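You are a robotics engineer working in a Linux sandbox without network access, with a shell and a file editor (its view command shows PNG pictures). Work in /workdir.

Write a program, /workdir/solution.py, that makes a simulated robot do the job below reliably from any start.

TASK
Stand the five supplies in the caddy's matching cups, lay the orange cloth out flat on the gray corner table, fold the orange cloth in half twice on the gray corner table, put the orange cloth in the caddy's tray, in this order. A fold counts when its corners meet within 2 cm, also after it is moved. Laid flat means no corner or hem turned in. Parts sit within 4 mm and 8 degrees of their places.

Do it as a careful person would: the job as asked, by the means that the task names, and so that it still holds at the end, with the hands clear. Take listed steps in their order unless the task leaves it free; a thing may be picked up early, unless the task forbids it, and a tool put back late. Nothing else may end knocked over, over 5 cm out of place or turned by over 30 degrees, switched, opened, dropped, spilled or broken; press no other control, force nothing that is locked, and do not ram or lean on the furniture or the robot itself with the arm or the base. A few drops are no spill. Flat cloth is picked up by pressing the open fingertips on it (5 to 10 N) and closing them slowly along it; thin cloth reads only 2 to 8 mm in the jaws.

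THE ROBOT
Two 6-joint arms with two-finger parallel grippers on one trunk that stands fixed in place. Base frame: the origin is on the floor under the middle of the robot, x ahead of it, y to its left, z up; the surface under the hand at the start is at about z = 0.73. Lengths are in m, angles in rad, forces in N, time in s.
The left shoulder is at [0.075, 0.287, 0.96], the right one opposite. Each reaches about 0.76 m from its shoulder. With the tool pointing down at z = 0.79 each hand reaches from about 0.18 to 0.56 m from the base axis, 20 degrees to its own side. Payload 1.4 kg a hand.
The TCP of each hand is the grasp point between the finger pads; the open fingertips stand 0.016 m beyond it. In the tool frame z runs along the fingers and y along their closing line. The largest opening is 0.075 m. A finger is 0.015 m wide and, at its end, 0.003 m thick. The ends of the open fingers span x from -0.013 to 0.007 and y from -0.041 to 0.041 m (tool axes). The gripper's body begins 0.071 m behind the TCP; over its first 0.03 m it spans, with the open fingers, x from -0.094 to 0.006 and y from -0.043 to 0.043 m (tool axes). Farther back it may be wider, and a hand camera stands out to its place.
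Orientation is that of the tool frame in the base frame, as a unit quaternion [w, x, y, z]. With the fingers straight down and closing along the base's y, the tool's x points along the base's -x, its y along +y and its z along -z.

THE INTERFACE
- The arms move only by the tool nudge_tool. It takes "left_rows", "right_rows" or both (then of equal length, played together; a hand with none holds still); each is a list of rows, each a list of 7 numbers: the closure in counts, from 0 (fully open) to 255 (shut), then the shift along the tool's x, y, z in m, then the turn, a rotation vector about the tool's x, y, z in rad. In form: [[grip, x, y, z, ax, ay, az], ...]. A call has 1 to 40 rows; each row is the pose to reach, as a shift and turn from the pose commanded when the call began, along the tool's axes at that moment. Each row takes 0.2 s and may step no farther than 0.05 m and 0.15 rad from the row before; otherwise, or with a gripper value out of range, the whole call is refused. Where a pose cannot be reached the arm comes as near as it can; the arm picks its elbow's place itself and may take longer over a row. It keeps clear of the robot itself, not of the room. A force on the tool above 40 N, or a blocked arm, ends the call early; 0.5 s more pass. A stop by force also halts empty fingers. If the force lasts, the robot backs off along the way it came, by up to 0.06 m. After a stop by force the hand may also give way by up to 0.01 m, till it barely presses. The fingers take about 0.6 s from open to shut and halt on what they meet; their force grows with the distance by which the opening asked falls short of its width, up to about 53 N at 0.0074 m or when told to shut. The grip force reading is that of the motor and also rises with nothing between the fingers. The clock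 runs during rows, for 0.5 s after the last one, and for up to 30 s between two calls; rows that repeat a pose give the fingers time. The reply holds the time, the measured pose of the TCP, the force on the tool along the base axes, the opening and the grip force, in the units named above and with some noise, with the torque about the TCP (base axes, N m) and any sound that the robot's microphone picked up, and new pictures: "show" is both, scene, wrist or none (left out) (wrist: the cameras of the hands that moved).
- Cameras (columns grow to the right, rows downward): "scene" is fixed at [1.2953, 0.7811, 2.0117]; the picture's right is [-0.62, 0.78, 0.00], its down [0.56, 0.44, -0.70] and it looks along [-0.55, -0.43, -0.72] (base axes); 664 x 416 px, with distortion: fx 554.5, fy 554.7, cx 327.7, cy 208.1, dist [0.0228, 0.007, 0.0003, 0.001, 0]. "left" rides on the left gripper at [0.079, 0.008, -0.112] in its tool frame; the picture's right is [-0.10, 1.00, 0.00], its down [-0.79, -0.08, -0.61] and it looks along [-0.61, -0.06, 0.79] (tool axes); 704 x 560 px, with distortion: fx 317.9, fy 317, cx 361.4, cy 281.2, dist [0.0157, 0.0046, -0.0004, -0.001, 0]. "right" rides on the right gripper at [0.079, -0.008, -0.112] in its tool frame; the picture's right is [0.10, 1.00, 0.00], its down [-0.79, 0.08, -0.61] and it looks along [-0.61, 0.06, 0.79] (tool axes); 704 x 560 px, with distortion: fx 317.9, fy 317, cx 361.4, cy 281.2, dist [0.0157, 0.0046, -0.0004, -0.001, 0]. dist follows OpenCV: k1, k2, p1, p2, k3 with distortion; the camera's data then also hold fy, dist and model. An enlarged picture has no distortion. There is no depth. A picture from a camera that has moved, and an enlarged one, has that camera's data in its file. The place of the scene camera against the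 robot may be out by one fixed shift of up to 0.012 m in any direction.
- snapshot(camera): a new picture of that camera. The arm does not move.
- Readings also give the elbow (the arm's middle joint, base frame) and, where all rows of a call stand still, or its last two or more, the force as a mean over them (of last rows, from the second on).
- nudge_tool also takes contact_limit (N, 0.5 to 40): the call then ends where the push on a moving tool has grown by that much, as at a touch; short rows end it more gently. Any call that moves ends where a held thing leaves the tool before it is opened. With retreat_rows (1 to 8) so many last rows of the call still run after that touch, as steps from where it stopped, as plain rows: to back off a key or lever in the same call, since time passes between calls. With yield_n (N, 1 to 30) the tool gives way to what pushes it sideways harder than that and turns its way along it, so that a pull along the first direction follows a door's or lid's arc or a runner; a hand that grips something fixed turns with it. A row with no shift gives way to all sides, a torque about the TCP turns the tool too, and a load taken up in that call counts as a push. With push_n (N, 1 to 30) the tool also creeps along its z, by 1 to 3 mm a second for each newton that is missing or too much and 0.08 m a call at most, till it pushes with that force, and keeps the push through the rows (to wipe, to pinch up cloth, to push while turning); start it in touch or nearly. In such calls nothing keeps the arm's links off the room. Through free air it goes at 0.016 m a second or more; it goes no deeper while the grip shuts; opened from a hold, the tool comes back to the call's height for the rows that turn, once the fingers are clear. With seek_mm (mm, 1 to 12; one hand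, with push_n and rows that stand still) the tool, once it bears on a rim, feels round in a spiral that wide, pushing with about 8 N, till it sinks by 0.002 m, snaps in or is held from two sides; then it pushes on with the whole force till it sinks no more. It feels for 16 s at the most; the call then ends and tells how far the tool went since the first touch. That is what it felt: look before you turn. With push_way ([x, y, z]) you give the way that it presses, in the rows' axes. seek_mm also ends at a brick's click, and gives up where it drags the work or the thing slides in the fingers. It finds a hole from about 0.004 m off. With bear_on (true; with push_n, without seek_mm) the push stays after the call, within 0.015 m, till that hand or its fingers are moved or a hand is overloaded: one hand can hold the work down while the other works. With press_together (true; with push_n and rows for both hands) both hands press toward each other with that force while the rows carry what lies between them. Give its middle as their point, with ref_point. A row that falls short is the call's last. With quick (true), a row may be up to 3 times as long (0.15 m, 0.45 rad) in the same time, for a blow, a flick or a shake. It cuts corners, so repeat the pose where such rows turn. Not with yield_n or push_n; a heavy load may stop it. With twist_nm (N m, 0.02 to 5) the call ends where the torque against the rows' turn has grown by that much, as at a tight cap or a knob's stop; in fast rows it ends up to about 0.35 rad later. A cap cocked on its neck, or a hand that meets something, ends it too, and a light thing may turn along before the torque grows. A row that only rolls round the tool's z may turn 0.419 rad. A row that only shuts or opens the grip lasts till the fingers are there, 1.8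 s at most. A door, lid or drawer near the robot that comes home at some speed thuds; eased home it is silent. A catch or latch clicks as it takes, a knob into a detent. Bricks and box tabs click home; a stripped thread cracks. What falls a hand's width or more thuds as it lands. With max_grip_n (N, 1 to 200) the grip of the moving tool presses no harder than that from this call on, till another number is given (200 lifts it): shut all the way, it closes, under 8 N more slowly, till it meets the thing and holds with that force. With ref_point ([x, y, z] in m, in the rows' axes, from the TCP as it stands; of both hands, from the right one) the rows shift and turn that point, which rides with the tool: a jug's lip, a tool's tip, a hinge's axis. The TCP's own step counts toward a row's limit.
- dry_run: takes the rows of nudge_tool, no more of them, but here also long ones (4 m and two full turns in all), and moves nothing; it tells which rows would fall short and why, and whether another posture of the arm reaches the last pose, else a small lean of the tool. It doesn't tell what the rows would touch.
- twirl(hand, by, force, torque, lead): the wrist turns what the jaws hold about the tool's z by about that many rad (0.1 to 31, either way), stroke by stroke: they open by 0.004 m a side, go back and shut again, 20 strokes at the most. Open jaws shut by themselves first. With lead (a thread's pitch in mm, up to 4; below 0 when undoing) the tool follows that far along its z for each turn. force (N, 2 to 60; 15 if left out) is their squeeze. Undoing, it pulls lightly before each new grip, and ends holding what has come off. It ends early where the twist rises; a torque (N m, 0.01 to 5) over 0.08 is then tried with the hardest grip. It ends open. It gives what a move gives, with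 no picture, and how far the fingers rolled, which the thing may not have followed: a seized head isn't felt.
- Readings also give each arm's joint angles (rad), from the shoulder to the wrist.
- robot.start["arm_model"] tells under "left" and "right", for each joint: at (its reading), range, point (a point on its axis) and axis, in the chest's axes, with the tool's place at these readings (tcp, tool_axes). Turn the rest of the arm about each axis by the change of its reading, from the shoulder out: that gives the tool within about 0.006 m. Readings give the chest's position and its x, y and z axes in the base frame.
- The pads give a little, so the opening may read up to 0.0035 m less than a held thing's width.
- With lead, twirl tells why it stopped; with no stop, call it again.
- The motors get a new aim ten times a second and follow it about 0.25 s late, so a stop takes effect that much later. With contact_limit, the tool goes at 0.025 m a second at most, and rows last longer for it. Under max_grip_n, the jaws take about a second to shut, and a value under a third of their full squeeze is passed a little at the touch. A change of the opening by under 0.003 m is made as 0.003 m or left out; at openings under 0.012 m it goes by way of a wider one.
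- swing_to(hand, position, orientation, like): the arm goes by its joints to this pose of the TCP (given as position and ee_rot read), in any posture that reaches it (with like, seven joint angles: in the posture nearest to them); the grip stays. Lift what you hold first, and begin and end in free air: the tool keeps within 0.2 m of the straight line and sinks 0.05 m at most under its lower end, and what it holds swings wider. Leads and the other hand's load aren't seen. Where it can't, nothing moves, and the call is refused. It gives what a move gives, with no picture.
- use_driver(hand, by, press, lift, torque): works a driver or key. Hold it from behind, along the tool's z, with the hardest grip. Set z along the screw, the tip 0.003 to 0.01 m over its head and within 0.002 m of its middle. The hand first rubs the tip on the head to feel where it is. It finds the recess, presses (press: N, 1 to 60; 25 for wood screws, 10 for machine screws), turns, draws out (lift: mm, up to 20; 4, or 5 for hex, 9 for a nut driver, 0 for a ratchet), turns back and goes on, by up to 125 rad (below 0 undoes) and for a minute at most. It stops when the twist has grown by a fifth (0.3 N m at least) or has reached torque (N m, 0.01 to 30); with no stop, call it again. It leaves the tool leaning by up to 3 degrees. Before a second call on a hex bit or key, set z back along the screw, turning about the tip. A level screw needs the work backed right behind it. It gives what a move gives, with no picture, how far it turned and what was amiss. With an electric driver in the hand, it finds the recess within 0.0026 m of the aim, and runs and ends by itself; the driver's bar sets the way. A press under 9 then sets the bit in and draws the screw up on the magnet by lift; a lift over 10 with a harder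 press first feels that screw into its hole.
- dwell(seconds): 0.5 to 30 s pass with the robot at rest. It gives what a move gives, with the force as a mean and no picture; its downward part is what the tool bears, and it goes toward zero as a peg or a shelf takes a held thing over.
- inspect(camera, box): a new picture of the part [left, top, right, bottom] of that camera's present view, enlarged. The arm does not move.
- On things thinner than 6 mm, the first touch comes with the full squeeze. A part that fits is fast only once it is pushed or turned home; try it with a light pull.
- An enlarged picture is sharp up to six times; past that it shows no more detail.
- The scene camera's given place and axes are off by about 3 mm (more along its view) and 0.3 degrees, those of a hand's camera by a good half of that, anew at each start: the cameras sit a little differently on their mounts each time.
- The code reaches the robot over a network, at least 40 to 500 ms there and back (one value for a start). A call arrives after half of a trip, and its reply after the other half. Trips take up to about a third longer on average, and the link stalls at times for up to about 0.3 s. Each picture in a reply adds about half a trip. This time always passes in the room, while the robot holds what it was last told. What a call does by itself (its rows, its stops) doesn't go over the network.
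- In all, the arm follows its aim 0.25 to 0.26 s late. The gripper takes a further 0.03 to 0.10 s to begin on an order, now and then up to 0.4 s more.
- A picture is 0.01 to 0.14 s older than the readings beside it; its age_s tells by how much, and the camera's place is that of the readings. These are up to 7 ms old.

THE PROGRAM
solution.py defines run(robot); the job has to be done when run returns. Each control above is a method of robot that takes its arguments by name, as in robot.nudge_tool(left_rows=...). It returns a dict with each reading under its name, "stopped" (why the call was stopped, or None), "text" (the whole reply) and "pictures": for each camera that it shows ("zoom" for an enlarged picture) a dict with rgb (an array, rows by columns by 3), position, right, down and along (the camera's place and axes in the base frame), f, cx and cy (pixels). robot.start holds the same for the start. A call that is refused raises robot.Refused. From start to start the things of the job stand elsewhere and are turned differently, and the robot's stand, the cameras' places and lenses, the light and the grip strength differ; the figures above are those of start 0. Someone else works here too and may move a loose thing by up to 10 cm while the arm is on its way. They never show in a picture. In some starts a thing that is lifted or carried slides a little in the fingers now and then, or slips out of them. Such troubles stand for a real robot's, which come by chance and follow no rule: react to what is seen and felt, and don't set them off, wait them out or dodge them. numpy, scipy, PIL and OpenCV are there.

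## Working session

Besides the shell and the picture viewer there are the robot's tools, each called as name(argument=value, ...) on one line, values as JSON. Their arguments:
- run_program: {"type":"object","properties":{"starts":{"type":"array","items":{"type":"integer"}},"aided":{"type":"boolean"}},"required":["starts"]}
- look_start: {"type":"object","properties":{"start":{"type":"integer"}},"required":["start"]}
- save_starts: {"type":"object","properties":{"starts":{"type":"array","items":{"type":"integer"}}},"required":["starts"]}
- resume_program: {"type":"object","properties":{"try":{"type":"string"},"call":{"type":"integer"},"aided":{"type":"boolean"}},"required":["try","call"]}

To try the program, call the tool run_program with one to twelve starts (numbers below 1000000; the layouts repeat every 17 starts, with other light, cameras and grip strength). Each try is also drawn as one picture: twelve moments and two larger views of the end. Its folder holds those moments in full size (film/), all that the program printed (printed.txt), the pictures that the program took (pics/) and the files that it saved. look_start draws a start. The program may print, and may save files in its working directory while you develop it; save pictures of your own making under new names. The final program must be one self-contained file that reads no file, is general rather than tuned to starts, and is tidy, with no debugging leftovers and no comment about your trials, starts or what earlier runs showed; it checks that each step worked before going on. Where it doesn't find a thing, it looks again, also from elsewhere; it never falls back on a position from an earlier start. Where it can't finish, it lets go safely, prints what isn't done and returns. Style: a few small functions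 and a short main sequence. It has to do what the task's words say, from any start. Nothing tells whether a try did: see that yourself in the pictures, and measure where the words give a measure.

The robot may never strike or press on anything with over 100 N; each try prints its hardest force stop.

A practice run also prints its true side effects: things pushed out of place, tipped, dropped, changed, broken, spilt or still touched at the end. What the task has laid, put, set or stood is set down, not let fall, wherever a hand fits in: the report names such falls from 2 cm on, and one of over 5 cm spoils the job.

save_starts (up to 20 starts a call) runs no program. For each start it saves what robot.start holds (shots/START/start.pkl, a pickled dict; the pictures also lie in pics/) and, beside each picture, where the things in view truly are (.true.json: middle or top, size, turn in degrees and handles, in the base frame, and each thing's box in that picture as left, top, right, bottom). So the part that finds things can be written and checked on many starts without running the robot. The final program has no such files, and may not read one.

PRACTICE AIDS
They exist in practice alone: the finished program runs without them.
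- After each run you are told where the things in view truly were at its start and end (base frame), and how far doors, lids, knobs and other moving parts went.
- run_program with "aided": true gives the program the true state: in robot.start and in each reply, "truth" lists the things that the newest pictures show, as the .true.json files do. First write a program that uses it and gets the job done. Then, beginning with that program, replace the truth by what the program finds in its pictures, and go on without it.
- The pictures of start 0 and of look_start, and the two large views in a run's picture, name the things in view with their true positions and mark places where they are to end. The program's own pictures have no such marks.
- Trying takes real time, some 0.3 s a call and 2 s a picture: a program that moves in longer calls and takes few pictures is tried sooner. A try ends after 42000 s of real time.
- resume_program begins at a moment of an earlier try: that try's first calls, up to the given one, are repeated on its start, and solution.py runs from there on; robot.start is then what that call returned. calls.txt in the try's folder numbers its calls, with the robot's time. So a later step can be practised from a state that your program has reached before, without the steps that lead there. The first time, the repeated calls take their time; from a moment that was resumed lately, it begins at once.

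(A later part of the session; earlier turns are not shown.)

View /workdir/dev/s1.png

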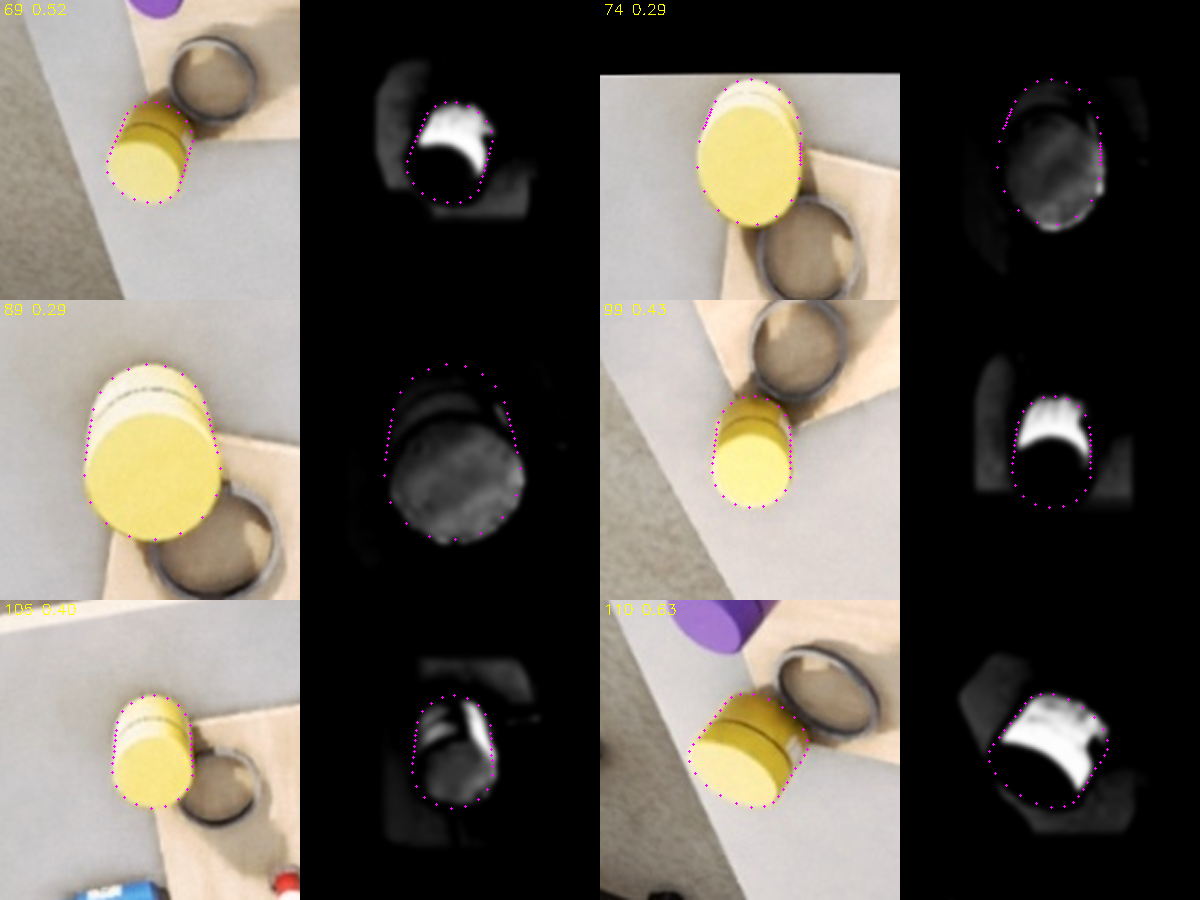

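```bash
cd /workdir; ls; ls src dev | head -150; wc -l src/*
```

```text
dev
pics
runs
shots
solution.py
src
start0
dev:
b.sh
base17.py
base18.py
base19.py
base20.py
base21.py
base22.py
base23.py
base24.py
base46.py
bld.sh
c.sh
cal.pkl
core.py
cups.pkl
dbg.py
ds.pkl
ds.py
ds_reg.pkl
e42.py
e43.py
e44.py
e45.py
e46.py
ev.py
exp1.py
exp10.py
exp11.py
exp12.py
exp13.py
exp14.py
exp15.py
exp16.py
exp17.py
exp18.py
exp19.py
exp2.py
exp20.py
exp21.py
exp22.py
exp23.py
exp24.py
exp25.py
exp26.py
exp27.py
exp28.py
exp29.py
exp3.py
exp30.py
exp31.py
exp32.py
exp33.py
exp34.py
exp4.py
exp5.py
exp6.py
exp7.py
exp8.py
exp9.py
fit3.pkl
free3.pkl
g1.py
gap.py
hv.py
lib0.py
lint.py
load.py
log2.py
m1.py
m10.py
m11.py
m12.py
m2.py
m3.py
m4.py
m5.py
m6.py
m7.py
m8.py
m9.py
mk.sh
mock.py
old
ortho.py
prog.py
prog_old.py
rp.py
s1.png
s2.png
sheet.py
sim.py
sim2.py
state.py
sub.py
sup.py
t1.py
t2.py
u1.py
u2.py
u3.py
u4.py
u5.py
u6.py
u7.py
u8.py
u9.py
v1.py
v2.py
v3.py
v4.py
v5.py
w1.py
w10.py
w11.npy
w11.py
w2.npy
w2.py
w3.py
w4.py
w5.py
w6.py
w7.py
w8.py
w9.py
x1.py
x10.py
x11.py
x12.py
x13.py
x14.py
x15.py
x16.py
x17.py
x18.py
x19.py
x2.py
x3.py
x30.py
x31.py
x32.py
x33.py
x34.py
x35.py
x36.py
x37.py
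x4.py
x5.py
x6.py
x7.py
  607 src/a_base.py
  170 src/b_find.py
  111 src/c_plan.py
  245 src/d_supplies.py
  107 src/e_see.py
  195 src/f_touch.py
  294 src/g_fold.py
   26 src/h_main.py
 1755 total
```

```bash
cd /workdir; cat src/a_base.py src/b_find.py
```

```text
"""Stands five supplies in a caddy's cups, lays a cloth flat, folds it twice and puts it in the caddy's tray.

Everything is found with the hand cameras. The caddy doubles as the calibration target of both arms.
A pose is a pair (position, axes as the columns of a matrix) in the base frame.
"""
import contextlib
import copy
import functools
import itertools

import cv2
import numpy as np
from scipy.linalg import block_diag
from scipy.ndimage import gaussian_filter1d, map_coordinates
from scipy.optimize import least_squares
from scipy.spatial import ConvexHull
from scipy.spatial.transform import Rotation

TABLE = .73
TRANSIT = TABLE + .2
UP = np.array([0., 0., 1.])
FULL_OPENING = .075
FINGERTIP = .016
CAMERA = np.array([.079, 0, -.112])
HUES = dict(red=(2, 14, .3), yellow=(52, 12, .4), green=(125, 38, .15),  # hue, spread, least saturation
            teal=(186, 17, .2), blue=(218, 16, .3), purple=(270, 30, .25))


class Failed(Exception):
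    """A step did not work."""


# ---------------------------------------------------------------- geometry

def turn(vector):
    return Rotation.from_rotvec(vector).as_matrix()


def turn_of(matrix):
    return Rotation.from_matrix(matrix).as_rotvec()


def norm(v):
    return np.linalg.norm(v, axis=-1)


def unit(v):
    return v / (norm(v)[..., None] + 1e-12)


def way(heading):
    return np.array([np.cos(heading), np.sin(heading), 0.])


def heading_of(v):
    return np.arctan2(v[1], v[0])


def level(point, z):
    return np.array([point[0], point[1], z])


def hand_axes(heading, tilt=0.):
    """Tool axes with the fingers down, leaning toward `heading` by `tilt`, and the camera behind them."""
    return turn(heading * UP) @ np.diag([-1., 1., -1.]) @ turn([0, -tilt, 0])


def frame_of(axis, side):
    """Axes with z along `axis` and y as near to `side` as can be."""
    x = unit(np.cross(side, axis))
    return np.transpose([x, np.cross(unit(axis), x), unit(axis)])


def raised(pose, by):
    return pose[0] + by * UP, pose[1]


def twisted(pose, twist):
    return pose[0] + twist[:3], turn(twist[3:]) @ pose[1]


def between(a, b, share):
    return a[0] + share * (b[0] - a[0]), a[1] @ turn(share * turn_of(a[1].T @ b[1]))


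def apart(a, b):
    """How far two poses differ, a turn of 1 rad counting as 6 cm."""
    return norm(a[0] - b[0]) + .06 * norm(turn_of(a[1].T @ b[1]))


def lever(point, pivot):
    """Maps a small shift and turn about `pivot` to the twist that it gives at `point`."""
    return np.block([[np.eye(3), np.cross(point - pivot, np.eye(3))], [np.zeros((3, 3)), np.eye(3)]])


def cross_entropy(score, mean, cov, floor, rounds, count=600):
    """Maximises score(samples, round) by refitting a Gaussian to its best samples."""
    rng = np.random.default_rng(0)
    for step in range(rounds):
        samples = rng.multivariate_normal(mean, cov, count)
        best = samples[np.argsort(-score(samples, step))[:count // 25]]
        mean, cov = best.mean(0), 1.5 * np.cov(best.T) + np.diag(np.square(floor))
    return mean


# ---------------------------------------------------------------- the robot

def box(x, y, z):
    return np.array(list(itertools.product(x, y, z)))


def hand_parts(opening):
    """The corners of the hand's convex parts in the tool frame: fingertips, finger roots, plate, motors and camera."""
    knuckle = box((-.035, .007), (0, .008), [-.012])
    tip = np.r_[box((-.013, .005), (0, .003), [FINGERTIP]), knuckle]
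    root = np.r_[knuckle, box((-.098, .007), (0, .025), (-.05, -.06))]
    return [(part + [0, opening / 2, 0]) * [1, side, 1] for part in (tip, root) for side in (1, -1)] + [
        box((-.098, .007), (-.045, .045), (-.061, -.1)), box((-.11, .02), (-.065, .065), (-.13, -.22)),
        np.r_[CAMERA + box((-.012, .012), (-.02, .02), (-.012, .012)), box([0], (-.02, .02), (-.085, -.125))]]


class Arm:
    """One arm: its kinematics, its latest readings and how far these are from the truth."""
    JOINTS = [0, 1, 3, 4, 5, 6]
    MASSES = np.array([1.4, 1., .45, .4, .7])
    SAG = np.array([0, .4, .4, 8, 13, 0]) * 1e-3
    STIFFNESS = np.array([80, 80, 80, 20, 10, 10])
    BACKLASH = np.array([1.7, .4, 0, .3, .5, .8]) * 1e-3

    def __init__(self, side, start, errors):
        model, chest = start['arm_model'][side], np.array(start['chest position'])
        self.side, self.errors = side, errors
        self.zero, self.limits, points, axes = (np.array(model[k])[self.JOINTS] for k in ('at', 'range', 'point', 'axis'))
        self.points, self.axes = points + chest, unit(axes)
        self.tool = model['tcp'] + chest, Rotation.from_matrix(np.transpose(model['tool_axes'])).as_matrix()
        self.limits[2, 0] = .38  # keeps the elbow from straightening
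        self.shoulder, self.opening = self.points[0], FULL_OPENING
        self.q, self.last_way, self.tint = self.zero, np.zeros(6), np.ones(3)
        self.read(start)
        self.tint = View(self, start['pictures'][side]).table_tint()

    def read(self, reply):
        q = np.array(reply[self.side + '_joint angles'])[self.JOINTS]
        self.last_way = np.where(abs(q - self.q) > .002, np.sign(q - self.q), self.last_way)
        self.q, self.width, self.push = q, reply[self.side + '_width'], reply[self.side + '_wrist_force'][2]
        w, *xyz = reply[self.side + '_ee_rot']
        self.reading = np.array(reply[self.side + '_position']), Rotation.from_quat([*xyz, w]).as_matrix()

    def chain(self, q):
        """The tool's pose, and a point on and the direction of each joint's axis."""
        axes, shift, points, lines = np.eye(3), np.zeros(3), [], []
        for line, point, angle in zip(self.axes, self.points, q - self.zero):
            points.append(axes @ point + shift)
            lines.append(axes @ line)
            axes = axes @ cv2.Rodrigues(line * angle)[0]
            shift = points[-1] - axes @ point
        return (axes @ self.tool[0] + shift, axes @ self.tool[1]), np.array(points), np.array(lines)

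    def solve(self, pose, q=None, margin=.07):
        """Joint angles that reach the pose (near q, if that is given), or None."""
        if q is None:
            swing = heading_of(pose[0] - self.shoulder) - heading_of(self.tool[0] - self.shoulder)
            q = np.r_[self.zero[0] + swing * self.axes[0, 2], .6, 1.4, 1., self.zero[4], 0]
        for _ in range(25):
            (p, axes), points, lines = self.chain(q)
            miss = np.r_[pose[0] - p, cv2.Rodrigues(pose[1] @ axes.T)[0].ravel()]
            if abs(miss).max() < 5e-4:
                return q
            jacobian = np.c_[np.cross(lines, p - points), lines]
            step = np.linalg.solve(jacobian @ jacobian.T + 2e-4 * np.eye(6), jacobian @ miss)
            q = np.clip(q + step * min(1, .6 / abs(step).max()), self.limits[:, 0] + margin, self.limits[:, 1] - margin)
        return None

    def reaches(self, pose, margin=.1):
        """Whether the tool can truly be brought to the pose, with the joints so far from their ends."""
        q = self.solve(pose, margin=0)
        return q is not None and self.solve(twisted(pose, -self.error_at(q)), q, margin) is not None

    def leaned(self, pose):
        """The pose with the fingers swung outward just enough to be in reach."""
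        axis = np.cross(way(heading_of(pose[0] - self.shoulder)), UP)
        options = [(pose[0], turn(angle * axis) @ pose[1]) for angle in np.arange(0, 1, .1)]
        return next((option for margin in (.12, .03) for option in options if self.reaches(option, margin)), pose)

    def route(self, pose, height):
        """Poses that lead straight up to `height`, across as the joints would go, and straight down to the pose."""
        ends = [[self.leaned((level(p, max(p[2], z)), axes)) for z in (min(p[2] + .04, height), height)] for p, axes in (self.pose, pose)]
        a, b = (self.solve(end[1], margin=0) for end in ends)
        across = [] if a is None or b is None else [self.chain(a + share * (b - a))[0] for share in (.25, .5, .75)]
        stops = ends[0] + [self.leaned((level(p, max(p[2], height)), axes)) for p, axes in across] + ends[1][::-1] + [pose]
        return [b for a, b in zip([self.pose] + stops, stops) if apart(a, b) > .001] or [pose]

    def reading_after(self, turns):
        """What the reading will be once the joints have turned by so much."""
        (p, axes), (q, turned) = self.chain(self.q)[0], self.chain(self.q + turns)[0]
        return self.reading[0] + q - p, turned @ axes.T @ self.reading[1]

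    def straining(self, force):
        """The reading to aim for so that the soft joints push on what the fingertips touch with this force."""
        (p, axes), points, lines = self.chain(self.q)
        return self.reading_after(np.cross(lines, p + FINGERTIP * axes[:, 2] - points) @ force / self.STIFFNESS)

    def steering(self, point, shift):
        """The reading that shifts a point riding with the hand: by the wrist alone if only x and y are given,
        and never by the elbow, which moves in jerks."""
        _, points, lines = self.chain(self.q)
        used = [0, 0, 0, 1, 1, 0] if len(shift) == 2 else [1, 1, 0, 1, 0, 0]
        turns = shift @ np.linalg.pinv(np.cross(lines, point - points)[:, :len(shift)] * np.c_[used])
        return self.reading_after(turns / max(1, abs(turns).max() / .05))

    def shapes(self):
        p, axes = self.pose
        return [p + part @ axes.T for part in hand_parts(self.width)]

    def error_model(self, q):
        """The twist from read to true pose is known + gain @ errors (joint offsets, then the arm's seat)."""
        (p, axes), points, lines = self.chain(q)
        jacobian = np.c_[np.cross(lines, p - points), lines].T
        centres = np.array([points[1:3].mean(0), points[2:4].mean(0), points[4], points[5], p + axes @ [-.03, 0, -.09]])
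        load = [(np.cross(centres[max(j - 1, 0):] - points[j], -9.81 * UP) @ lines[j]) @ self.MASSES[max(j - 1, 0):]
                for j in range(6)]
        return jacobian @ (self.SAG * load - self.BACKLASH * self.last_way), np.c_[jacobian, lever(p, self.shoulder)]

    def error_at(self, q):
        known, gain = self.error_model(q)
        return known + gain @ self.errors

    @property
    def pose(self):
        return twisted(self.reading, self.error_at(self.q))

    def readings_for(self, poses):
        """What the readings will be when the tool truly is at these poses."""
        q, result = self.q, []
        for pose in poses:
            solved = self.solve(twisted(pose, -self.error_at(q)), q, 0)
            q = q if solved is None else solved
            result.append(twisted(pose, -self.error_at(q)))
        return result

    def rows(self, readings, opening=None):
        """The rows that lead through these readings while the fingers go evenly to the opening."""
        (p, axes), rows, spin = self.reading, [], np.zeros(3)
        openings = np.linspace(self.opening, self.opening if opening is None else opening, len(readings) + 1)[1:]
        for (position, turned), self.opening in zip(readings, openings):
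            short = turn_of(axes.T @ turned)
            spin = min(short, short - 2 * np.pi * unit(short), key=lambda v: norm(v - spin))
            rows.append(np.r_[255 * np.clip(1 - self.opening / FULL_OPENING, 0, 1), (position - p) @ axes, spin].tolist())
        return rows


class Rig:
    """Both arms and one Kalman filter for the caddy's place (x, y, yaw) and the arms' errors."""
    ARM_SPREAD = [.012, .012, .012, .04, .04, .045, .015, .01, .006, .012, .018, .012]

    def __init__(self, robot):
        self.robot, self.supplies, self.soft, self.cloth = robot, new_supplies(), np.zeros((0, 3)), None
        self.state = np.zeros(27)
        self.cov = np.diag(np.r_[.02, .02, .1, self.ARM_SPREAD, self.ARM_SPREAD]) ** 2
        self.slots = dict(left=slice(3, 15), right=slice(15, 27))
        self.left, self.right = self.arms = [Arm(side, robot.start, self.state[slot]) for side, slot in self.slots.items()]
        for arm in self.arms:  # the tool's position, unlike its axes, is read to some millimetres
            self.update(self.gain(arm, arm.error_model(arm.q)[1])[:3], np.zeros(3), np.eye(3) * .006 ** 2)

    def gain(self, arm, part):
        whole = np.zeros((6, 27))
        whole[:, self.slots[arm.side]] = part
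        return whole

    def update(self, gain, surprise, noise):
        blend = self.cov @ gain.T @ np.linalg.inv(gain @ self.cov @ gain.T + noise)
        self.state += blend @ surprise
        self.cov -= blend @ gain @ self.cov
        return gain @ blend @ surprise

    @property
    def caddy(self):
        return level(self.state, TABLE), turn(self.state[2] * UP)

    def in_cups(self, besides=None):
        """The shapes of the supplies that stand in their cups."""
        return [s.surface(s.in_cup(self.caddy)) for s in self.supplies if s.done and s is not besides]

    def play(self, tracks, opening=None, **options):
        """One call that takes each arm through its list of readings."""
        reply = self.robot.nudge_tool(**{arm.side + '_rows': arm.rows(track, opening) for arm, track in tracks.items()}, **options)
        for arm in self.arms:
            arm.read(reply)
        return reply

    def move(self, paths, step=.035, **options):
        """Takes each arm through its list of poses, all in step. Returns why that was cut short, or None."""
        marks = {arm: [arm.reading] + arm.readings_for(poses) for arm, poses in paths.items()}
        tracks = {arm: [] for arm in paths}
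        for legs in zip(*(zip(m, m[1:]) for m in marks.values())):
            count = 1 + int(max(max(norm(b[0] - a[0]) / step, norm(turn_of(a[1].T @ b[1])) / .12) for a, b in legs))
            for arm, (a, b) in zip(paths, legs):
                tracks[arm] += [between(a, b, (k + 1) / count) for k in range(count)]
        for first in range(0, len(tracks[arm]), 26):
            part = {arm: track[first:first + 26] for arm, track in tracks.items()}
            stopped = self.play(part, **options)['stopped']
            if stopped or any(norm(arm.reading[0] - track[-1][0]) > .03 for arm, track in part.items()):
                return stopped or 'fell short'

    def allows(self, paths):
        """Whether the robot would follow the paths without coming too near to itself."""
        rows = {arm.side + '_rows': arm.rows(arm.readings_for(poses)) for arm, poses in paths.items()}
        try:
            return 'fall short' not in self.robot.dry_run(**rows)['text']
        except self.robot.Refused:
            return False

    def settle(self, targets, within=.002, tries=4):
        """Repeats small moves till the soft arms have truly arrived."""
        for _ in range(tries):
            off = {arm: [pose] for arm, pose in targets.items() if apart(arm.pose, pose) > within}
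            if off:
                self.move(off, step=.02)

    def press(self, arm, force):
        """Bears down with so many newtons more."""
        aim = arm.straining(-force * UP)
        self.play({arm: [between(arm.reading, aim, k / 4) for k in (1, 2, 3, 4)]})
< truncated lines 324-521 >
...f trace(view, at, along, reach, weights=None, ridge=None):
    """Looks across each point of an outline for any edge nearby, or for a falling edge or a ridge of weighted colours."""
    normals = along[:, ::-1] * [-1, 1]
    offsets = np.arange(-reach - 4, reach + 4.01, .125)
    line = at[:, None] + normals[:, None] * offsets[:, None]
    image = view.rgb.astype(np.float32)
    values = sum(cv2.remap(image, np.float32(line + k * along[:, None]), None, cv2.INTER_CUBIC) for k in (-1, 0, 1)) / 3
    slope, bend = 8 * gaussian_filter1d(values, 7, 1, 1), 64 * gaussian_filter1d(values, 10, 1, 2)
    strength = norm(slope) if weights is None else -(np.where(ridge[:, None, None], bend, slope) * weights[:, None]).sum(2)
    strength = strength[:, 32:-32]
    best = strength.argmax(1)
    ok = (strength.max(1) > 3) & (best > 0) & (best < strength.shape[1] - 1) & (sample(view.free, line).min(1) > 0)
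    return at + normals * offsets[32 + best, None], normals, ok


def sight_caddy(rig, views, in_front=()):
    """Refines the filter and the views' own poses by the caddy in them, searching the first anew if that has moved."""
    noise = np.diag([.001] * 3 + [.0025] * 3) ** 2
    place, cov = rig.state[:3], rig.cov.copy()
    in_front = [*in_front, *rig.in_cups()]
    for anew in (False, True) if place.any() else (True,):
        if anew:
            match, *place = search_caddy(views[0])
            if match < .3:
                return False
            cov[:3], cov[:, :3] = 0, 0
            cov[:3, :3] = np.diag([.012, .012, .07]) ** 2
        origin, sightings = level(place, TABLE), []
        for view in views:
            gain = rig.gain(view.arm, view.error[1])
            gain[:, :3] = -lever(view.pose[0], origin)[:, [0, 1, 5]]
            expected = gain @ cov @ gain.T + noise
            clear = view.without(in_front + [shape for other in rig.arms if other is not view.arm for shape in other.shapes()])
            fit = fit_caddy(clear, (origin, turn(place[2] * UP)), expected + 4 * noise)
            if fit and (anew or fit[0] @ np.linalg.solve(expected + fit[1], fit[0]) < 40):
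                sightings.append((view, gain, fit[0], noise + fit[1]))
        if sightings:
            seen, gains, twists, noises = zip(*sightings)
            rig.state[:3], rig.cov = place, cov
            explained = rig.update(np.concatenate(gains), np.concatenate(twists), block_diag(*noises))
            for view, correction in zip(seen, twists - explained.reshape(-1, 6)):
                view.correction = correction
            return True
    return False


def visit(rig, arm, poses):
    """Takes the arm to the first of the poses that it can reach; tells whether there was one."""
    for pose in poses:
        path = arm.reaches(pose, .07) and {arm: arm.route(pose, TRANSIT)}
        if path and rig.allows(path):
            rig.move(path, step=.045)
            return True
    return False


def park(rig, *arms):
    """Raises the hands and takes them to their own sides."""
    homes = {arm: (np.array([.28, 1.4 * arm.shoulder[1], 1.02]), hand_axes(0)) for arm in arms}
    rig.move({arm: [arm.leaned((level(arm.pose[0], max(arm.pose[0][2], .96)), arm.pose[1])), homes[arm]] for arm in arms}, step=.045)


def calibrate(rig, arm):
    """Views the caddy from several sides, till its place and this arm's errors are known."""
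    sightings = 0
    for swing, tilt, shift in (0, .2, 0), (.9, .15, .15), (-.9, .15, -.15), (0, .6, .3), (.5, .45, -.3), (-.5, .45, 0), (0, 0, 0):
        point = rig.caddy[0] if rig.state[:3].any() else np.array([.42, -.18 + shift, TABLE])
        heading = heading_of(point - arm.shoulder)
        if visit(rig, arm, (look_at(point, heading + swing * less, tilt + more, .37)
                            for less in (1, .6) for more in (0, .2, -.2, -.4, .4))):
            sightings += sight_caddy(rig, [rig.look(arm)])
        if sightings == 4:
            return
    if sightings < 2:
        raise Failed('the caddy was not found')


def view_caddy(rig):
    """Views of the caddy from two sides by the right hand, by which its place is refined."""
    arm, (origin, axes), views = rig.right, rig.caddy, []
    arm.opening, point = 0, origin + .03 * axes[:, 1]
    for swings in (.4, .2, 0), (-.4, -.6, -.2):
        if visit(rig, arm, (look_at(point, heading_of(axes[:, 1]) + swing, tilt, .35) for swing in swings for tilt in (.3, .5, .1))):
            views.append(rig.look(arm))
    if not views or not sight_caddy(rig, views):
        calibrate(rig, arm)
    return views


# ---------------------------------------------------------------- finding the supplies

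BEVEL = .001


class Supply:
    """A round body with a cap. Its place is six numbers: its middle, then its axis toward the cap."""

    def __init__(self, name, colour, length, radius, seam, cap_radius, grip):
        self.name, self.colour, self.radius, self.half = name, colour, radius, length / 2
        self.seam, self.grip = seam - self.half, grip - self.half
        self.sections = ([(-self.half, self.half, radius)] if cap_radius == radius else
                         [(-self.half, self.seam, radius), (self.seam, self.half, cap_radius)])
        self.place, self.done, self.doubts = None, False, 0

    def resting(self, point, heading=None, z=TABLE + .003):
        """Its place when it stands at the point, or lies there with its cap toward `heading`."""
        return np.r_[level(point, z + self.half), UP] if heading is None else np.r_[level(point, z + self.radius), way(heading)]

    def in_cup(self, caddy):
        return self.resting(caddy[0] + caddy[1] @ [CUPS[self.colour][0], CUP_ROW, 0], z=TABLE + FLOOR)

    def surface(self, place):
        """Points that cover its sides."""
        out = np.array([way(angle) for angle in np.arange(16) * np.pi / 8])
        points = [h * UP + radius * out for low, high, radius in self.sections for h in np.linspace(low, high, 2 + int((high - low) / .006))]
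        return place[:3] + np.concatenate(points) @ body_axes(place).T

    def outline(self, places, eye):
        """For each place, the silhouette of each section as a loop of points."""
        middle, axis = places[:, None, :3], unit(places[:, None, 3:])
        along = ((eye - middle) * axis).sum(2, keepdims=True)
        near = eye - middle - along * axis
        arc, side, loops = np.linspace(-.9, .9, 9)[:, None], np.linspace(.07, .93, 7)[:, None], []
        for low, high, radius in self.sections:
            edge = np.arccos(np.minimum(radius / norm(near), 1))[..., None]
            end = lambda faces_eye: np.where(faces_eye, np.pi - (np.pi - edge) * arc, edge * arc)
            angle = np.concatenate([end(along < low), edge + 0 * side, end(along > high)[:, ::-1], 0 * side - edge], 1)
            low, high = (at + sign * BEVEL * np.minimum(1, abs(along - at) / norm(near)[..., None]) for at, sign in ((low, 1), (high, -1)))
            height = low + (high - low) * np.r_[0 * arc, side, 0 * arc + 1, side[::-1]]
            loops.append(middle + height * axis + radius * (np.cos(angle) * unit(near) + np.sin(angle) * np.cross(axis, unit(near))))
        return np.stack(loops, 1)

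    def match(self, view, places, blur, inside=True):
        """How well the view's edges, and the colour inside them, bear out each place: up to 1, and 0 where nothing can be seen."""
        layers = view.layers(self.colour, blur)
        loops = view.project(self.outline(places, view.eye))
        out = unit(np.roll(loops, -1, 2) - np.roll(loops, 1, 2))[..., ::-1] * [-1, 1] * blur
        core = (loops + loops.mean(2, keepdims=True)) / 2
        inner, outer, core, free = (cv2.remap(image, np.float32(at).reshape(len(places), -1, 2), None, cv2.INTER_LINEAR) for image, at in
                                    ((layers, loops - out), (layers, loops + out), (layers, core), (view.free, loops)))
        step = norm(inner[..., :3] - outer[..., :3])
        value = .45 * step / (step + 25) + .5 * (inner[..., 3] - outer[..., 3]) + inside * (.3 * core[..., 3] - .25)
        return 2 * (value * free).mean(1) / (free.mean(1) + .1)

    def fit(self, views, place, cov, blurs, inside=True):
        """The place near the given one that fits the views best, and its match in each."""
        prior = np.linalg.inv(cov)

        def score(places, step):
            off = places - place
            return sum(self.match(view, places, blurs[step], inside) for view in views) - .004 * (off @ prior * off).sum(1)

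        found = cross_entropy(score, place, cov, [.0002] * 3 + [.003] * 3, len(blurs), 400)
        root, loops = np.linalg.cholesky(prior).T, lambda view, x: view.project(self.outline(x[None], view.eye))[0]
        for reach in 4, 3, 2:
            edges = [trace(view, at.reshape(-1, 2), unit(np.roll(at, -1, 1) - np.roll(at, 1, 1)).reshape(-1, 2), reach)
                     for view in views for at in [loops(view, found)]]

            def misses(x):
                off = [((loops(view, x).reshape(-1, 2) - at) * normals).sum(1)[ok] for view, (at, normals, ok) in zip(views, edges)]
                return np.r_[np.concatenate([np.sign(d) * np.sqrt(np.log1p((4 * d / reach) ** 2)) for d in off]), root @ (x - place)]

            found = least_squares(misses, found, x_scale=np.sqrt(np.diag(cov)), max_nfev=8).x
        found[3:] = unit(found[3:])
        return found, np.array([self.match(view, found[None], 1.5, inside)[0] for view in views])

    def seam_depth(self, view, place):
        """How dark a line shows where the cap's seam would be."""
        near = unit(np.cross(place[3:], np.cross(view.eye - place[:3], place[3:])))
        ring = self.radius * turn(np.linspace(-.7, .7, 9)[:, None] * place[3:]) @ near
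        pixels = view.project(place[:3] + ring + (self.seam + np.arange(-.006, .006, .0005))[:, None, None] * place[3:])
        bright = (sample(np.float32(view.rgb.max(2)), pixels) * sample(view.free, pixels)).mean(1)
        return (np.minimum(bright[:-10], bright[10:]) - bright[5:-5]).max()

    def hot_spots(self, views, caddy, heights):
        """The spots of the table over which, at these heights, the views show most of its colour."""
        cell, votes, count = .005, 0, .7 * len(heights)
        grid = plane(TABLE, cell)
        x, y, _ = np.moveaxis((grid - caddy[0]) @ caddy[1], -1, 0)
        in_tray = (abs(x) < PLATE[0]) & (-PLATE[1] < y) & (y < TRAY_END)
        for view, height in itertools.product(views, heights):
            pixels = view.project(grid + height * UP)
            votes, count = votes + sample(view.colour(self.colour), pixels), count + sample(view.free, pixels)
            if self.colour == 'white':  # in the green tray it stands out even when it is shaded
                votes += .5 * in_tray * sample(view.colour('gray'), pixels)
        searched = (norm((grid - self.in_cup(caddy)[:3])[..., :2]) > self.radius + .015) & (norm(grid - views[0].arm.shoulder) < .67)
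        votes = np.float32(votes / count * searched)
        peaks = cv2.GaussianBlur(votes, (0, 0), .7 * self.radius / cell) - cv2.GaussianBlur(votes, (0, 0), 3 * self.radius / cell)
        for _ in range(6 if self.colour == 'white' else 2):
            peak = grid.reshape(-1, 3)[peaks.argmax()]
            peaks[norm(grid - peak) < .04] = 0
            yield peak

    def find(self, views, caddy):
        """Searches the views for it, standing or lying, and notes its place if it is there."""
        results = []
        standing = [None], self.half * np.array([.3, 1, 1.7])
        lying = np.arange(0, np.pi * len(self.sections), .26), [self.radius + .003]
        for headings, heights in standing, lying:
            for spot in self.hot_spots(views, caddy, heights):
                around = spot + plane(0, .006, (-.024, -.024), (.025, .025)).reshape(-1, 3)
                places = np.array([self.resting(point, heading) for point in around for heading in headings])
                scores = sum(self.match(view, places, 3) for view in views)
                results.append((scores.max(), places[scores.argmax()]))
        cov = np.diag([.005, .005, .004, .1, .1, .1]) ** 2
        fits = [self.fit(views, place, cov, (3, 3, 2, 2, 1.5, 1.5)) for _, place in sorted(results, key=lambda r: -r[0])[:2]]
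        place, scores = max(fits, key=lambda fit: fit[1].sum())
        if (scores > .55).sum() >= 2:
            self.place = self.checked(views, place)[0]

    def checked(self, views, place):
        """Its place near the given one, with the cap's end told anew if it lies, and its match."""
        lean = .012 if place[5] > .995 else .05
        cov = np.diag([.006, .006, .003, lean, lean, lean]) ** 2
        axes = [UP] if place[5] > .995 else [place[3:]] if place[5] > .6 else [place[3:], -place[3:]]
        fits = [self.fit(views, np.r_[place[:3], axis], cov, (4, 3, 3, 2, 2, 1.5)) for axis in axes]
        return max(fits, key=lambda fit: fit[1].sum() if len(self.sections) > 1 else sum(self.seam_depth(v, fit[0]) for v in views))


def body_axes(place):
    return frame_of(place[3:], way(heading_of(place[3:]) + np.pi / 2))


def new_supplies():
    return [Supply('oil bottle', 'blue', .070, .0105, .0515, .0065, .044),
            Supply('grease jar', 'yellow', .045, .021, .030, .021, .040),
            Supply('needle tube', 'red', .075, .008, .056, .008, .062),
            Supply('alcohol bottle', 'white', .095, .018, .077, .0113, .067),
            Supply('glue stick', 'purple', .085, .0125, .0665, .0125, .072)]


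def soft_heap(views, caddy):
    """Points that fill what every view shows as teal cloth."""
    grid = np.concatenate([plane(z, .012).reshape(-1, 3) for z in np.arange(TABLE + .01, TABLE + .13, .015)])
    teal = sum(sample(cv2.morphologyEx(v.colour('teal'), cv2.MORPH_CLOSE, np.ones((15, 15))), v.project(grid)) for v in views)
    seen = sum(sample(v.free, v.project(grid)) for v in views)
    return grid[(seen > 1) & (teal > .8 * seen) & (norm((grid - caddy[0])[:, :2]) > .19)]


def survey(rig, wanted, first=None):
    """Looks at one part of the table after another till the wanted supplies have been seen."""
    arm, views = rig.right, []
    arm.opening = 0
    spots = [first] * (first is not None) + [(.44, -.5), (.29, -.53), rig.caddy[0], (.56, -.28), (.42, .08), (.3, -.7)]
    for spot in spots:
        point = level(spot, TABLE + .03)
        for swing in -.9, .9:
            heading = heading_of(point - arm.shoulder)
            if visit(rig, arm, (look_at(point, heading + swing * less, tilt, distance)
                                for less in (1, .6) for distance in (.4, .34) for tilt in (.2, .05, .35, .5, -.15))):
                views.append(rig.look(arm).without(rig.in_cups()))
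        for supply in wanted if len(views) > 1 else []:
            supply.find(views[-6:], rig.caddy)
        if all(supply.place is not None for supply in wanted):
            break
    if not len(rig.soft):
        rig.soft = soft_heap(views, rig.caddy)
```

```bash
cd /workdir; sed -n 322,525p src/a_base.py
```

```text
        aim = arm.straining(-force * UP)
        self.play({arm: [between(arm.reading, aim, k / 4) for k in (1, 2, 3, 4)]})

    def set_fingers(self, arms, opening, rows=1, **options):
        return self.play({arm: [arm.reading] * rows for arm in arms}, opening, **options)

    def look(self, arm):
        return View(arm, self.play({arm: [arm.reading]}, show='wrist')['pictures'][arm.side])


class View:
    """A hand camera's picture, undistorted and white-balanced, with the hand's pose and a mask of what the hand leaves free."""

    def __init__(self, arm, picture):
        self.arm, self.reading, self.error = arm, arm.reading, arm.error_model(arm.q)
        self.correction = np.zeros(6)
        p, axes = arm.reading
        self.mount = (picture['position'] - p) @ axes, axes.T @ np.transpose([picture[k] for k in ('right', 'down', 'along')])
        self.lens = np.array([[picture['f'], 0, picture['cx'] - .5],
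                              [0, picture.get('fy', picture['f']), picture['cy'] - .5], [0, 0, 1]])
        self.rgb, self.whole = (cv2.undistort(image, self.lens, np.array(picture.get('dist', [0.] * 5)))
                               for image in (balanced(picture['rgb'], arm.tint), np.ones(picture['rgb'].shape[:2], np.uint8)))
        self.hand = [self.pixels(part) for part in hand_parts(arm.width)[:5]]
        self.free = self.without([]).free

    def without(self, shapes, hand=True):
        """The same view with these convex sets of points masked out, and its own hand too unless told otherwise."""
        view, free = copy.copy(self), self.whole.copy()
        ahead = self.pose[1] @ self.mount[1][:, 2]
        for pixels in hand * self.hand + [self.project(points) for points in shapes if ((points - self.eye) @ ahead).min() > .02]:
            cv2.fillConvexPoly(free, cv2.convexHull(pixels.round().astype(np.int32)), 0)
        view.free = cv2.erode(free, np.ones((5, 5), np.uint8), borderValue=0)
        return view

    @property
    def pose(self):
        return twisted(self.reading, self.error[0] + self.error[1] @ self.arm.errors + self.correction)

    @property
    def eye(self):
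        p, axes = self.pose
        return p + axes @ self.mount[0]

    def pixels(self, local):
        seen = (local - self.mount[0]) @ self.mount[1] @ self.lens.T
        return seen[..., :2] / np.maximum(seen[..., 2:], .01)

    def project(self, points):
        p, axes = self.pose
        return self.pixels((points - p) @ axes)

    def ground(self, pixels, z=TABLE):
        """Where the pixels' rays meet the level plane at height z."""
        rays = np.c_[pixels, np.ones(len(pixels))] @ (self.pose[1] @ self.mount[1] @ np.linalg.inv(self.lens)).T
        return self.eye + rays * (z - self.eye[2]) / np.minimum(rays[:, 2:], -.05)

    def table_tint(self):
        """The colour that the light and the camera give the gray table, its green taken as 1."""
        pixels = self.project(plane(TABLE, .01, (.2, -.7), (.6, .4)))
        colours = cv2.remap(self.rgb, np.float32(pixels), None, cv2.INTER_NEAREST)[sample(self.free, pixels) > 0]
        colours = colours[colours.min(1) > np.maximum(.66 * colours.max(1), 60)]
        return np.median(colours / colours[:, 1:2], 0)

    @functools.lru_cache(32)
    def colour(self, name):
        """How surely each pixel has the named colour, from 0 to 1."""
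        smooth = cv2.GaussianBlur(self.rgb, (0, 0), .7).astype(np.float32) / 255
        h, s, v = cv2.split(cv2.cvtColor(smooth, cv2.COLOR_RGB2HSV))
        if name == 'white':
            pale = v * (1 - 1.5 * s)
            share = np.clip(2.5 * pale / np.median(pale[(s < .25) & (v > .25)]) - 2.6, 0, 1)
        elif name == 'gray':
            share = np.clip((.3 - s) / .12, 0, 1) * np.clip((v - .25) / .1, 0, 1)
        elif name in ('orange', 'any'):  # its saturation, with the table taken as neutral gray
            red, green, blue = cv2.split(smooth)
            glaring = (red > .97) & (blue > .45 * green)  # there the red is cut off and has to be restored
            smooth[glaring, 0] = np.maximum(red, 2.1 * green - 1.1 * blue)[glaring]
            h, s, v = cv2.split(cv2.cvtColor(smooth / np.median(smooth[(s < .25) & (v > .25)], 0), cv2.COLOR_RGB2HSV))
            share = s if name == 'any' else s * (abs(h - 27) < 13) * (v > .65)
        else:
            hue, spread, saturation = HUES[name]
            share = np.exp(-(((h - hue + 180) % 360 - 180) / spread) ** 4)
            share *= np.clip((s - saturation) / .2, 0, 1) * np.clip(v / .08 - .5, 0, 1)
        return share * self.free

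    @functools.lru_cache(8)
    def layers(self, name, blur):
        """Red, green, blue and the share of the named colour, blurred. A white label counts too, and so does shaded white."""
        share = self.colour(name)
        if name == 'white':
            share = .6 * share + .4 * self.colour('gray')
        else:
            share = np.maximum(share, .8 * self.colour('white') * cv2.dilate(share, np.ones((41, 41), np.uint8)))
        return cv2.GaussianBlur(np.float32(np.dstack([self.rgb, share])), (0, 0), .8 * blur)


def balanced(rgb, tint):
    """The picture with the tint taken out, but for its highlights, which have none."""
    return np.uint8(np.dstack([np.interp(rgb[..., k], (0, 200 * tint[k], 255), (0, 200, 255)) + .5 for k in range(3)]))


def sample(image, pixels):
    return map_coordinates(image, np.moveaxis(pixels[..., ::-1], -1, 0), order=1)


def plane(z, cell, low=(.1, -.9), high=(.9, .75)):
    """A grid of points on a level plane; its rows run along x."""
    x, y = np.meshgrid(np.arange(low[0], high[0], cell), np.arange(low[1], high[1], cell), indexing='ij')
    return np.stack([x, y, np.full_like(x, z)], -1)


def look_at(point, heading, tilt, distance, lead=.28):
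    """The pose from which the point is seen `lead` rad ahead of the fingers' direction."""
    axes = hand_axes(heading, tilt)
    return point - axes @ (CAMERA + distance * np.array([-np.sin(lead), 0, np.cos(lead)])), axes


# ---------------------------------------------------------------- the caddy

CUPS = dict(blue=(.0915, .0125), red=(.057, .010), yellow=(.012, .023), purple=(-.0375, .0145), white=(-.084, .020))
CUP_ROW, RIM, FLOOR = .102, .024, .004
PLATE, TRAY_END = (.107, .135), .065
CONTRAST = dict(green=(-.5, 1, -.5), blue=(0, -.7, 1), red=(1, -1, 0), yellow=(1, 0, -.3),
                purple=(.5, -.7, .7), white=(.5, 0, .5))


def caddy_outline(eye):
    """Points, tangents and colours of the caddy's silhouette and cup rims seen from `eye`, all in its own frame."""
    (x, y), found = PLATE, []
    corners = np.array([(-x, -y, 0), (x, -y, 0), (x, TRAY_END, 0), (x, y, 0), (-x, y, 0), (-x, TRAY_END, 0), (-x, -y, 0)])
    for a, b, height in zip(corners, corners[1:], (RIM, RIM, FLOOR, FLOOR, FLOOR, RIM)):
        along = unit(b - a)
        facing = (eye - a) @ np.cross(along, UP) > 0
        for point in a + np.arange(.015, norm(b - a) - .01, .008)[:, None] * along:
            if not (facing and point[1] == -y and abs(point[0]) < .07):  # the label breaks this edge
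                found.append((point + UP * (.0015 if facing else height - .0005), along, 'green'))
    for name, (x, radius) in CUPS.items():
        for out in map(way, np.arange(20) * np.pi / 10):
            found.append(([x, CUP_ROW, RIM - .0005] + out * (radius + .0011), np.cross(UP, out), name))
    return map(np.array, zip(*found))


def search_caddy(view):
    """The caddy's rough x, y and yaw by matching its plan against the view, and how well that matches."""
    cell = .005
    grid = plane(TABLE + .015, cell)
    pixels = view.project(grid)
    layers = [2 * view.colour('green') - view.free, sum(view.colour(name) for name in CUPS if name != 'white')]
    seen = np.float32([sample(layer, pixels) for layer in layers])
    patch, results = plane(0, cell, (-.2, -.2), (.2025, .2025)), []
    for yaw in np.arange(-np.pi, np.pi, .07):
        x, y, _ = np.moveaxis(patch @ turn(yaw * UP), -1, 0)
        outside = np.maximum(abs(x) - PLATE[0], abs(y) - PLATE[1])
        cups = np.any([np.hypot(x - at, y - CUP_ROW) < radius + .008 for at, radius in CUPS.values()], 0)
        plan = np.float32([(outside < 0) * ~cups * 1. - (outside > 0) * (outside < .025), 3. * cups])
        match = sum(cv2.filter2D(a, -1, b, borderType=cv2.BORDER_CONSTANT) for a, b in zip(seen, plan))
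        results.append((match.max() / (outside < 0).sum(), *grid.reshape(-1, 3)[match.argmax(), :2], yaw))
    return max(results)


def fit_caddy(view, caddy, cov):
    """The twist of the hand that lays the caddy's outline on the picture, and its covariance; or None."""
    origin, axes = caddy
    p, hand = view.pose
    points, tangents, names = caddy_outline((view.eye - origin) @ axes)
    points, tangents, edge = points @ axes.T + origin, tangents @ axes.T, names == 'green'

    def seen(places, twists):
        return view.pixels((places - p - twists[..., None, :3]) @ turn(twists[..., 3:]) @ hand)

    across = .006 * np.cross(tangents[edge], UP)

    def overlap(twists, step):
        blur = lambda image: cv2.GaussianBlur(image, (0, 0), max(6 - step, 1.5))
        green = blur(view.colour('green') - .5 * view.free)
        total = (sample(green, seen(points[edge] - across, twists)) - sample(green, seen(points[edge] + across, twists))).sum(1)
        for name in CUPS:
            total += sample(blur(view.colour(name)), seen(points[names == name], twists)).sum(1) * (.6 if name == 'white' else 2)
        return total - .5 * (twists @ np.linalg.inv(cov) * twists).sum(1)

    twist = cross_entropy(overlap, np.zeros(6), cov, [.0007] * 3 + [.002] * 3, 8)
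    weights, prior = np.array([CONTRAST[name] for name in names]), np.linalg.cholesky(np.linalg.inv(4 * cov)).T
    for reach in 6, 4, 3, 2.5:
        at = seen(points, twist)
        along = unit(seen(points + 1e-4 * tangents, twist) - at)
        targets, normals, ok = trace(view, at, along, reach, weights, ~edge)

        def misses(x):
            return ((seen(points, x) - targets) * normals).sum(1)[ok]

        fit = least_squares(lambda x: np.r_[misses(x), .5 * prior @ x], twist, loss='cauchy', f_scale=max(.4, reach / 8), x_scale=.01)
        twist = fit.x
    good = abs(misses(twist)) < 1.2
    visible = sample(view.free, at) > .9
    if good.sum() < max(30, .45 * visible.sum()) or (~edge[ok] & good).sum() < .17 * (visible & ~edge).sum() - 4:
        return None
    return twist, .6 ** 2 * np.linalg.inv(fit.jac.T @ fit.jac)


def trace(view, at, along, reach, weights=None, ridge=None):
    """Looks across each point of an outline for any edge nearby, or for a falling edge or a ridge of weighted colours."""
    normals = along[:, ::-1] * [-1, 1]
    offsets = np.arange(-reach - 4, reach + 4.01, .125)
    line = at[:, None] + normals[:, None] * offsets[:, None]
```

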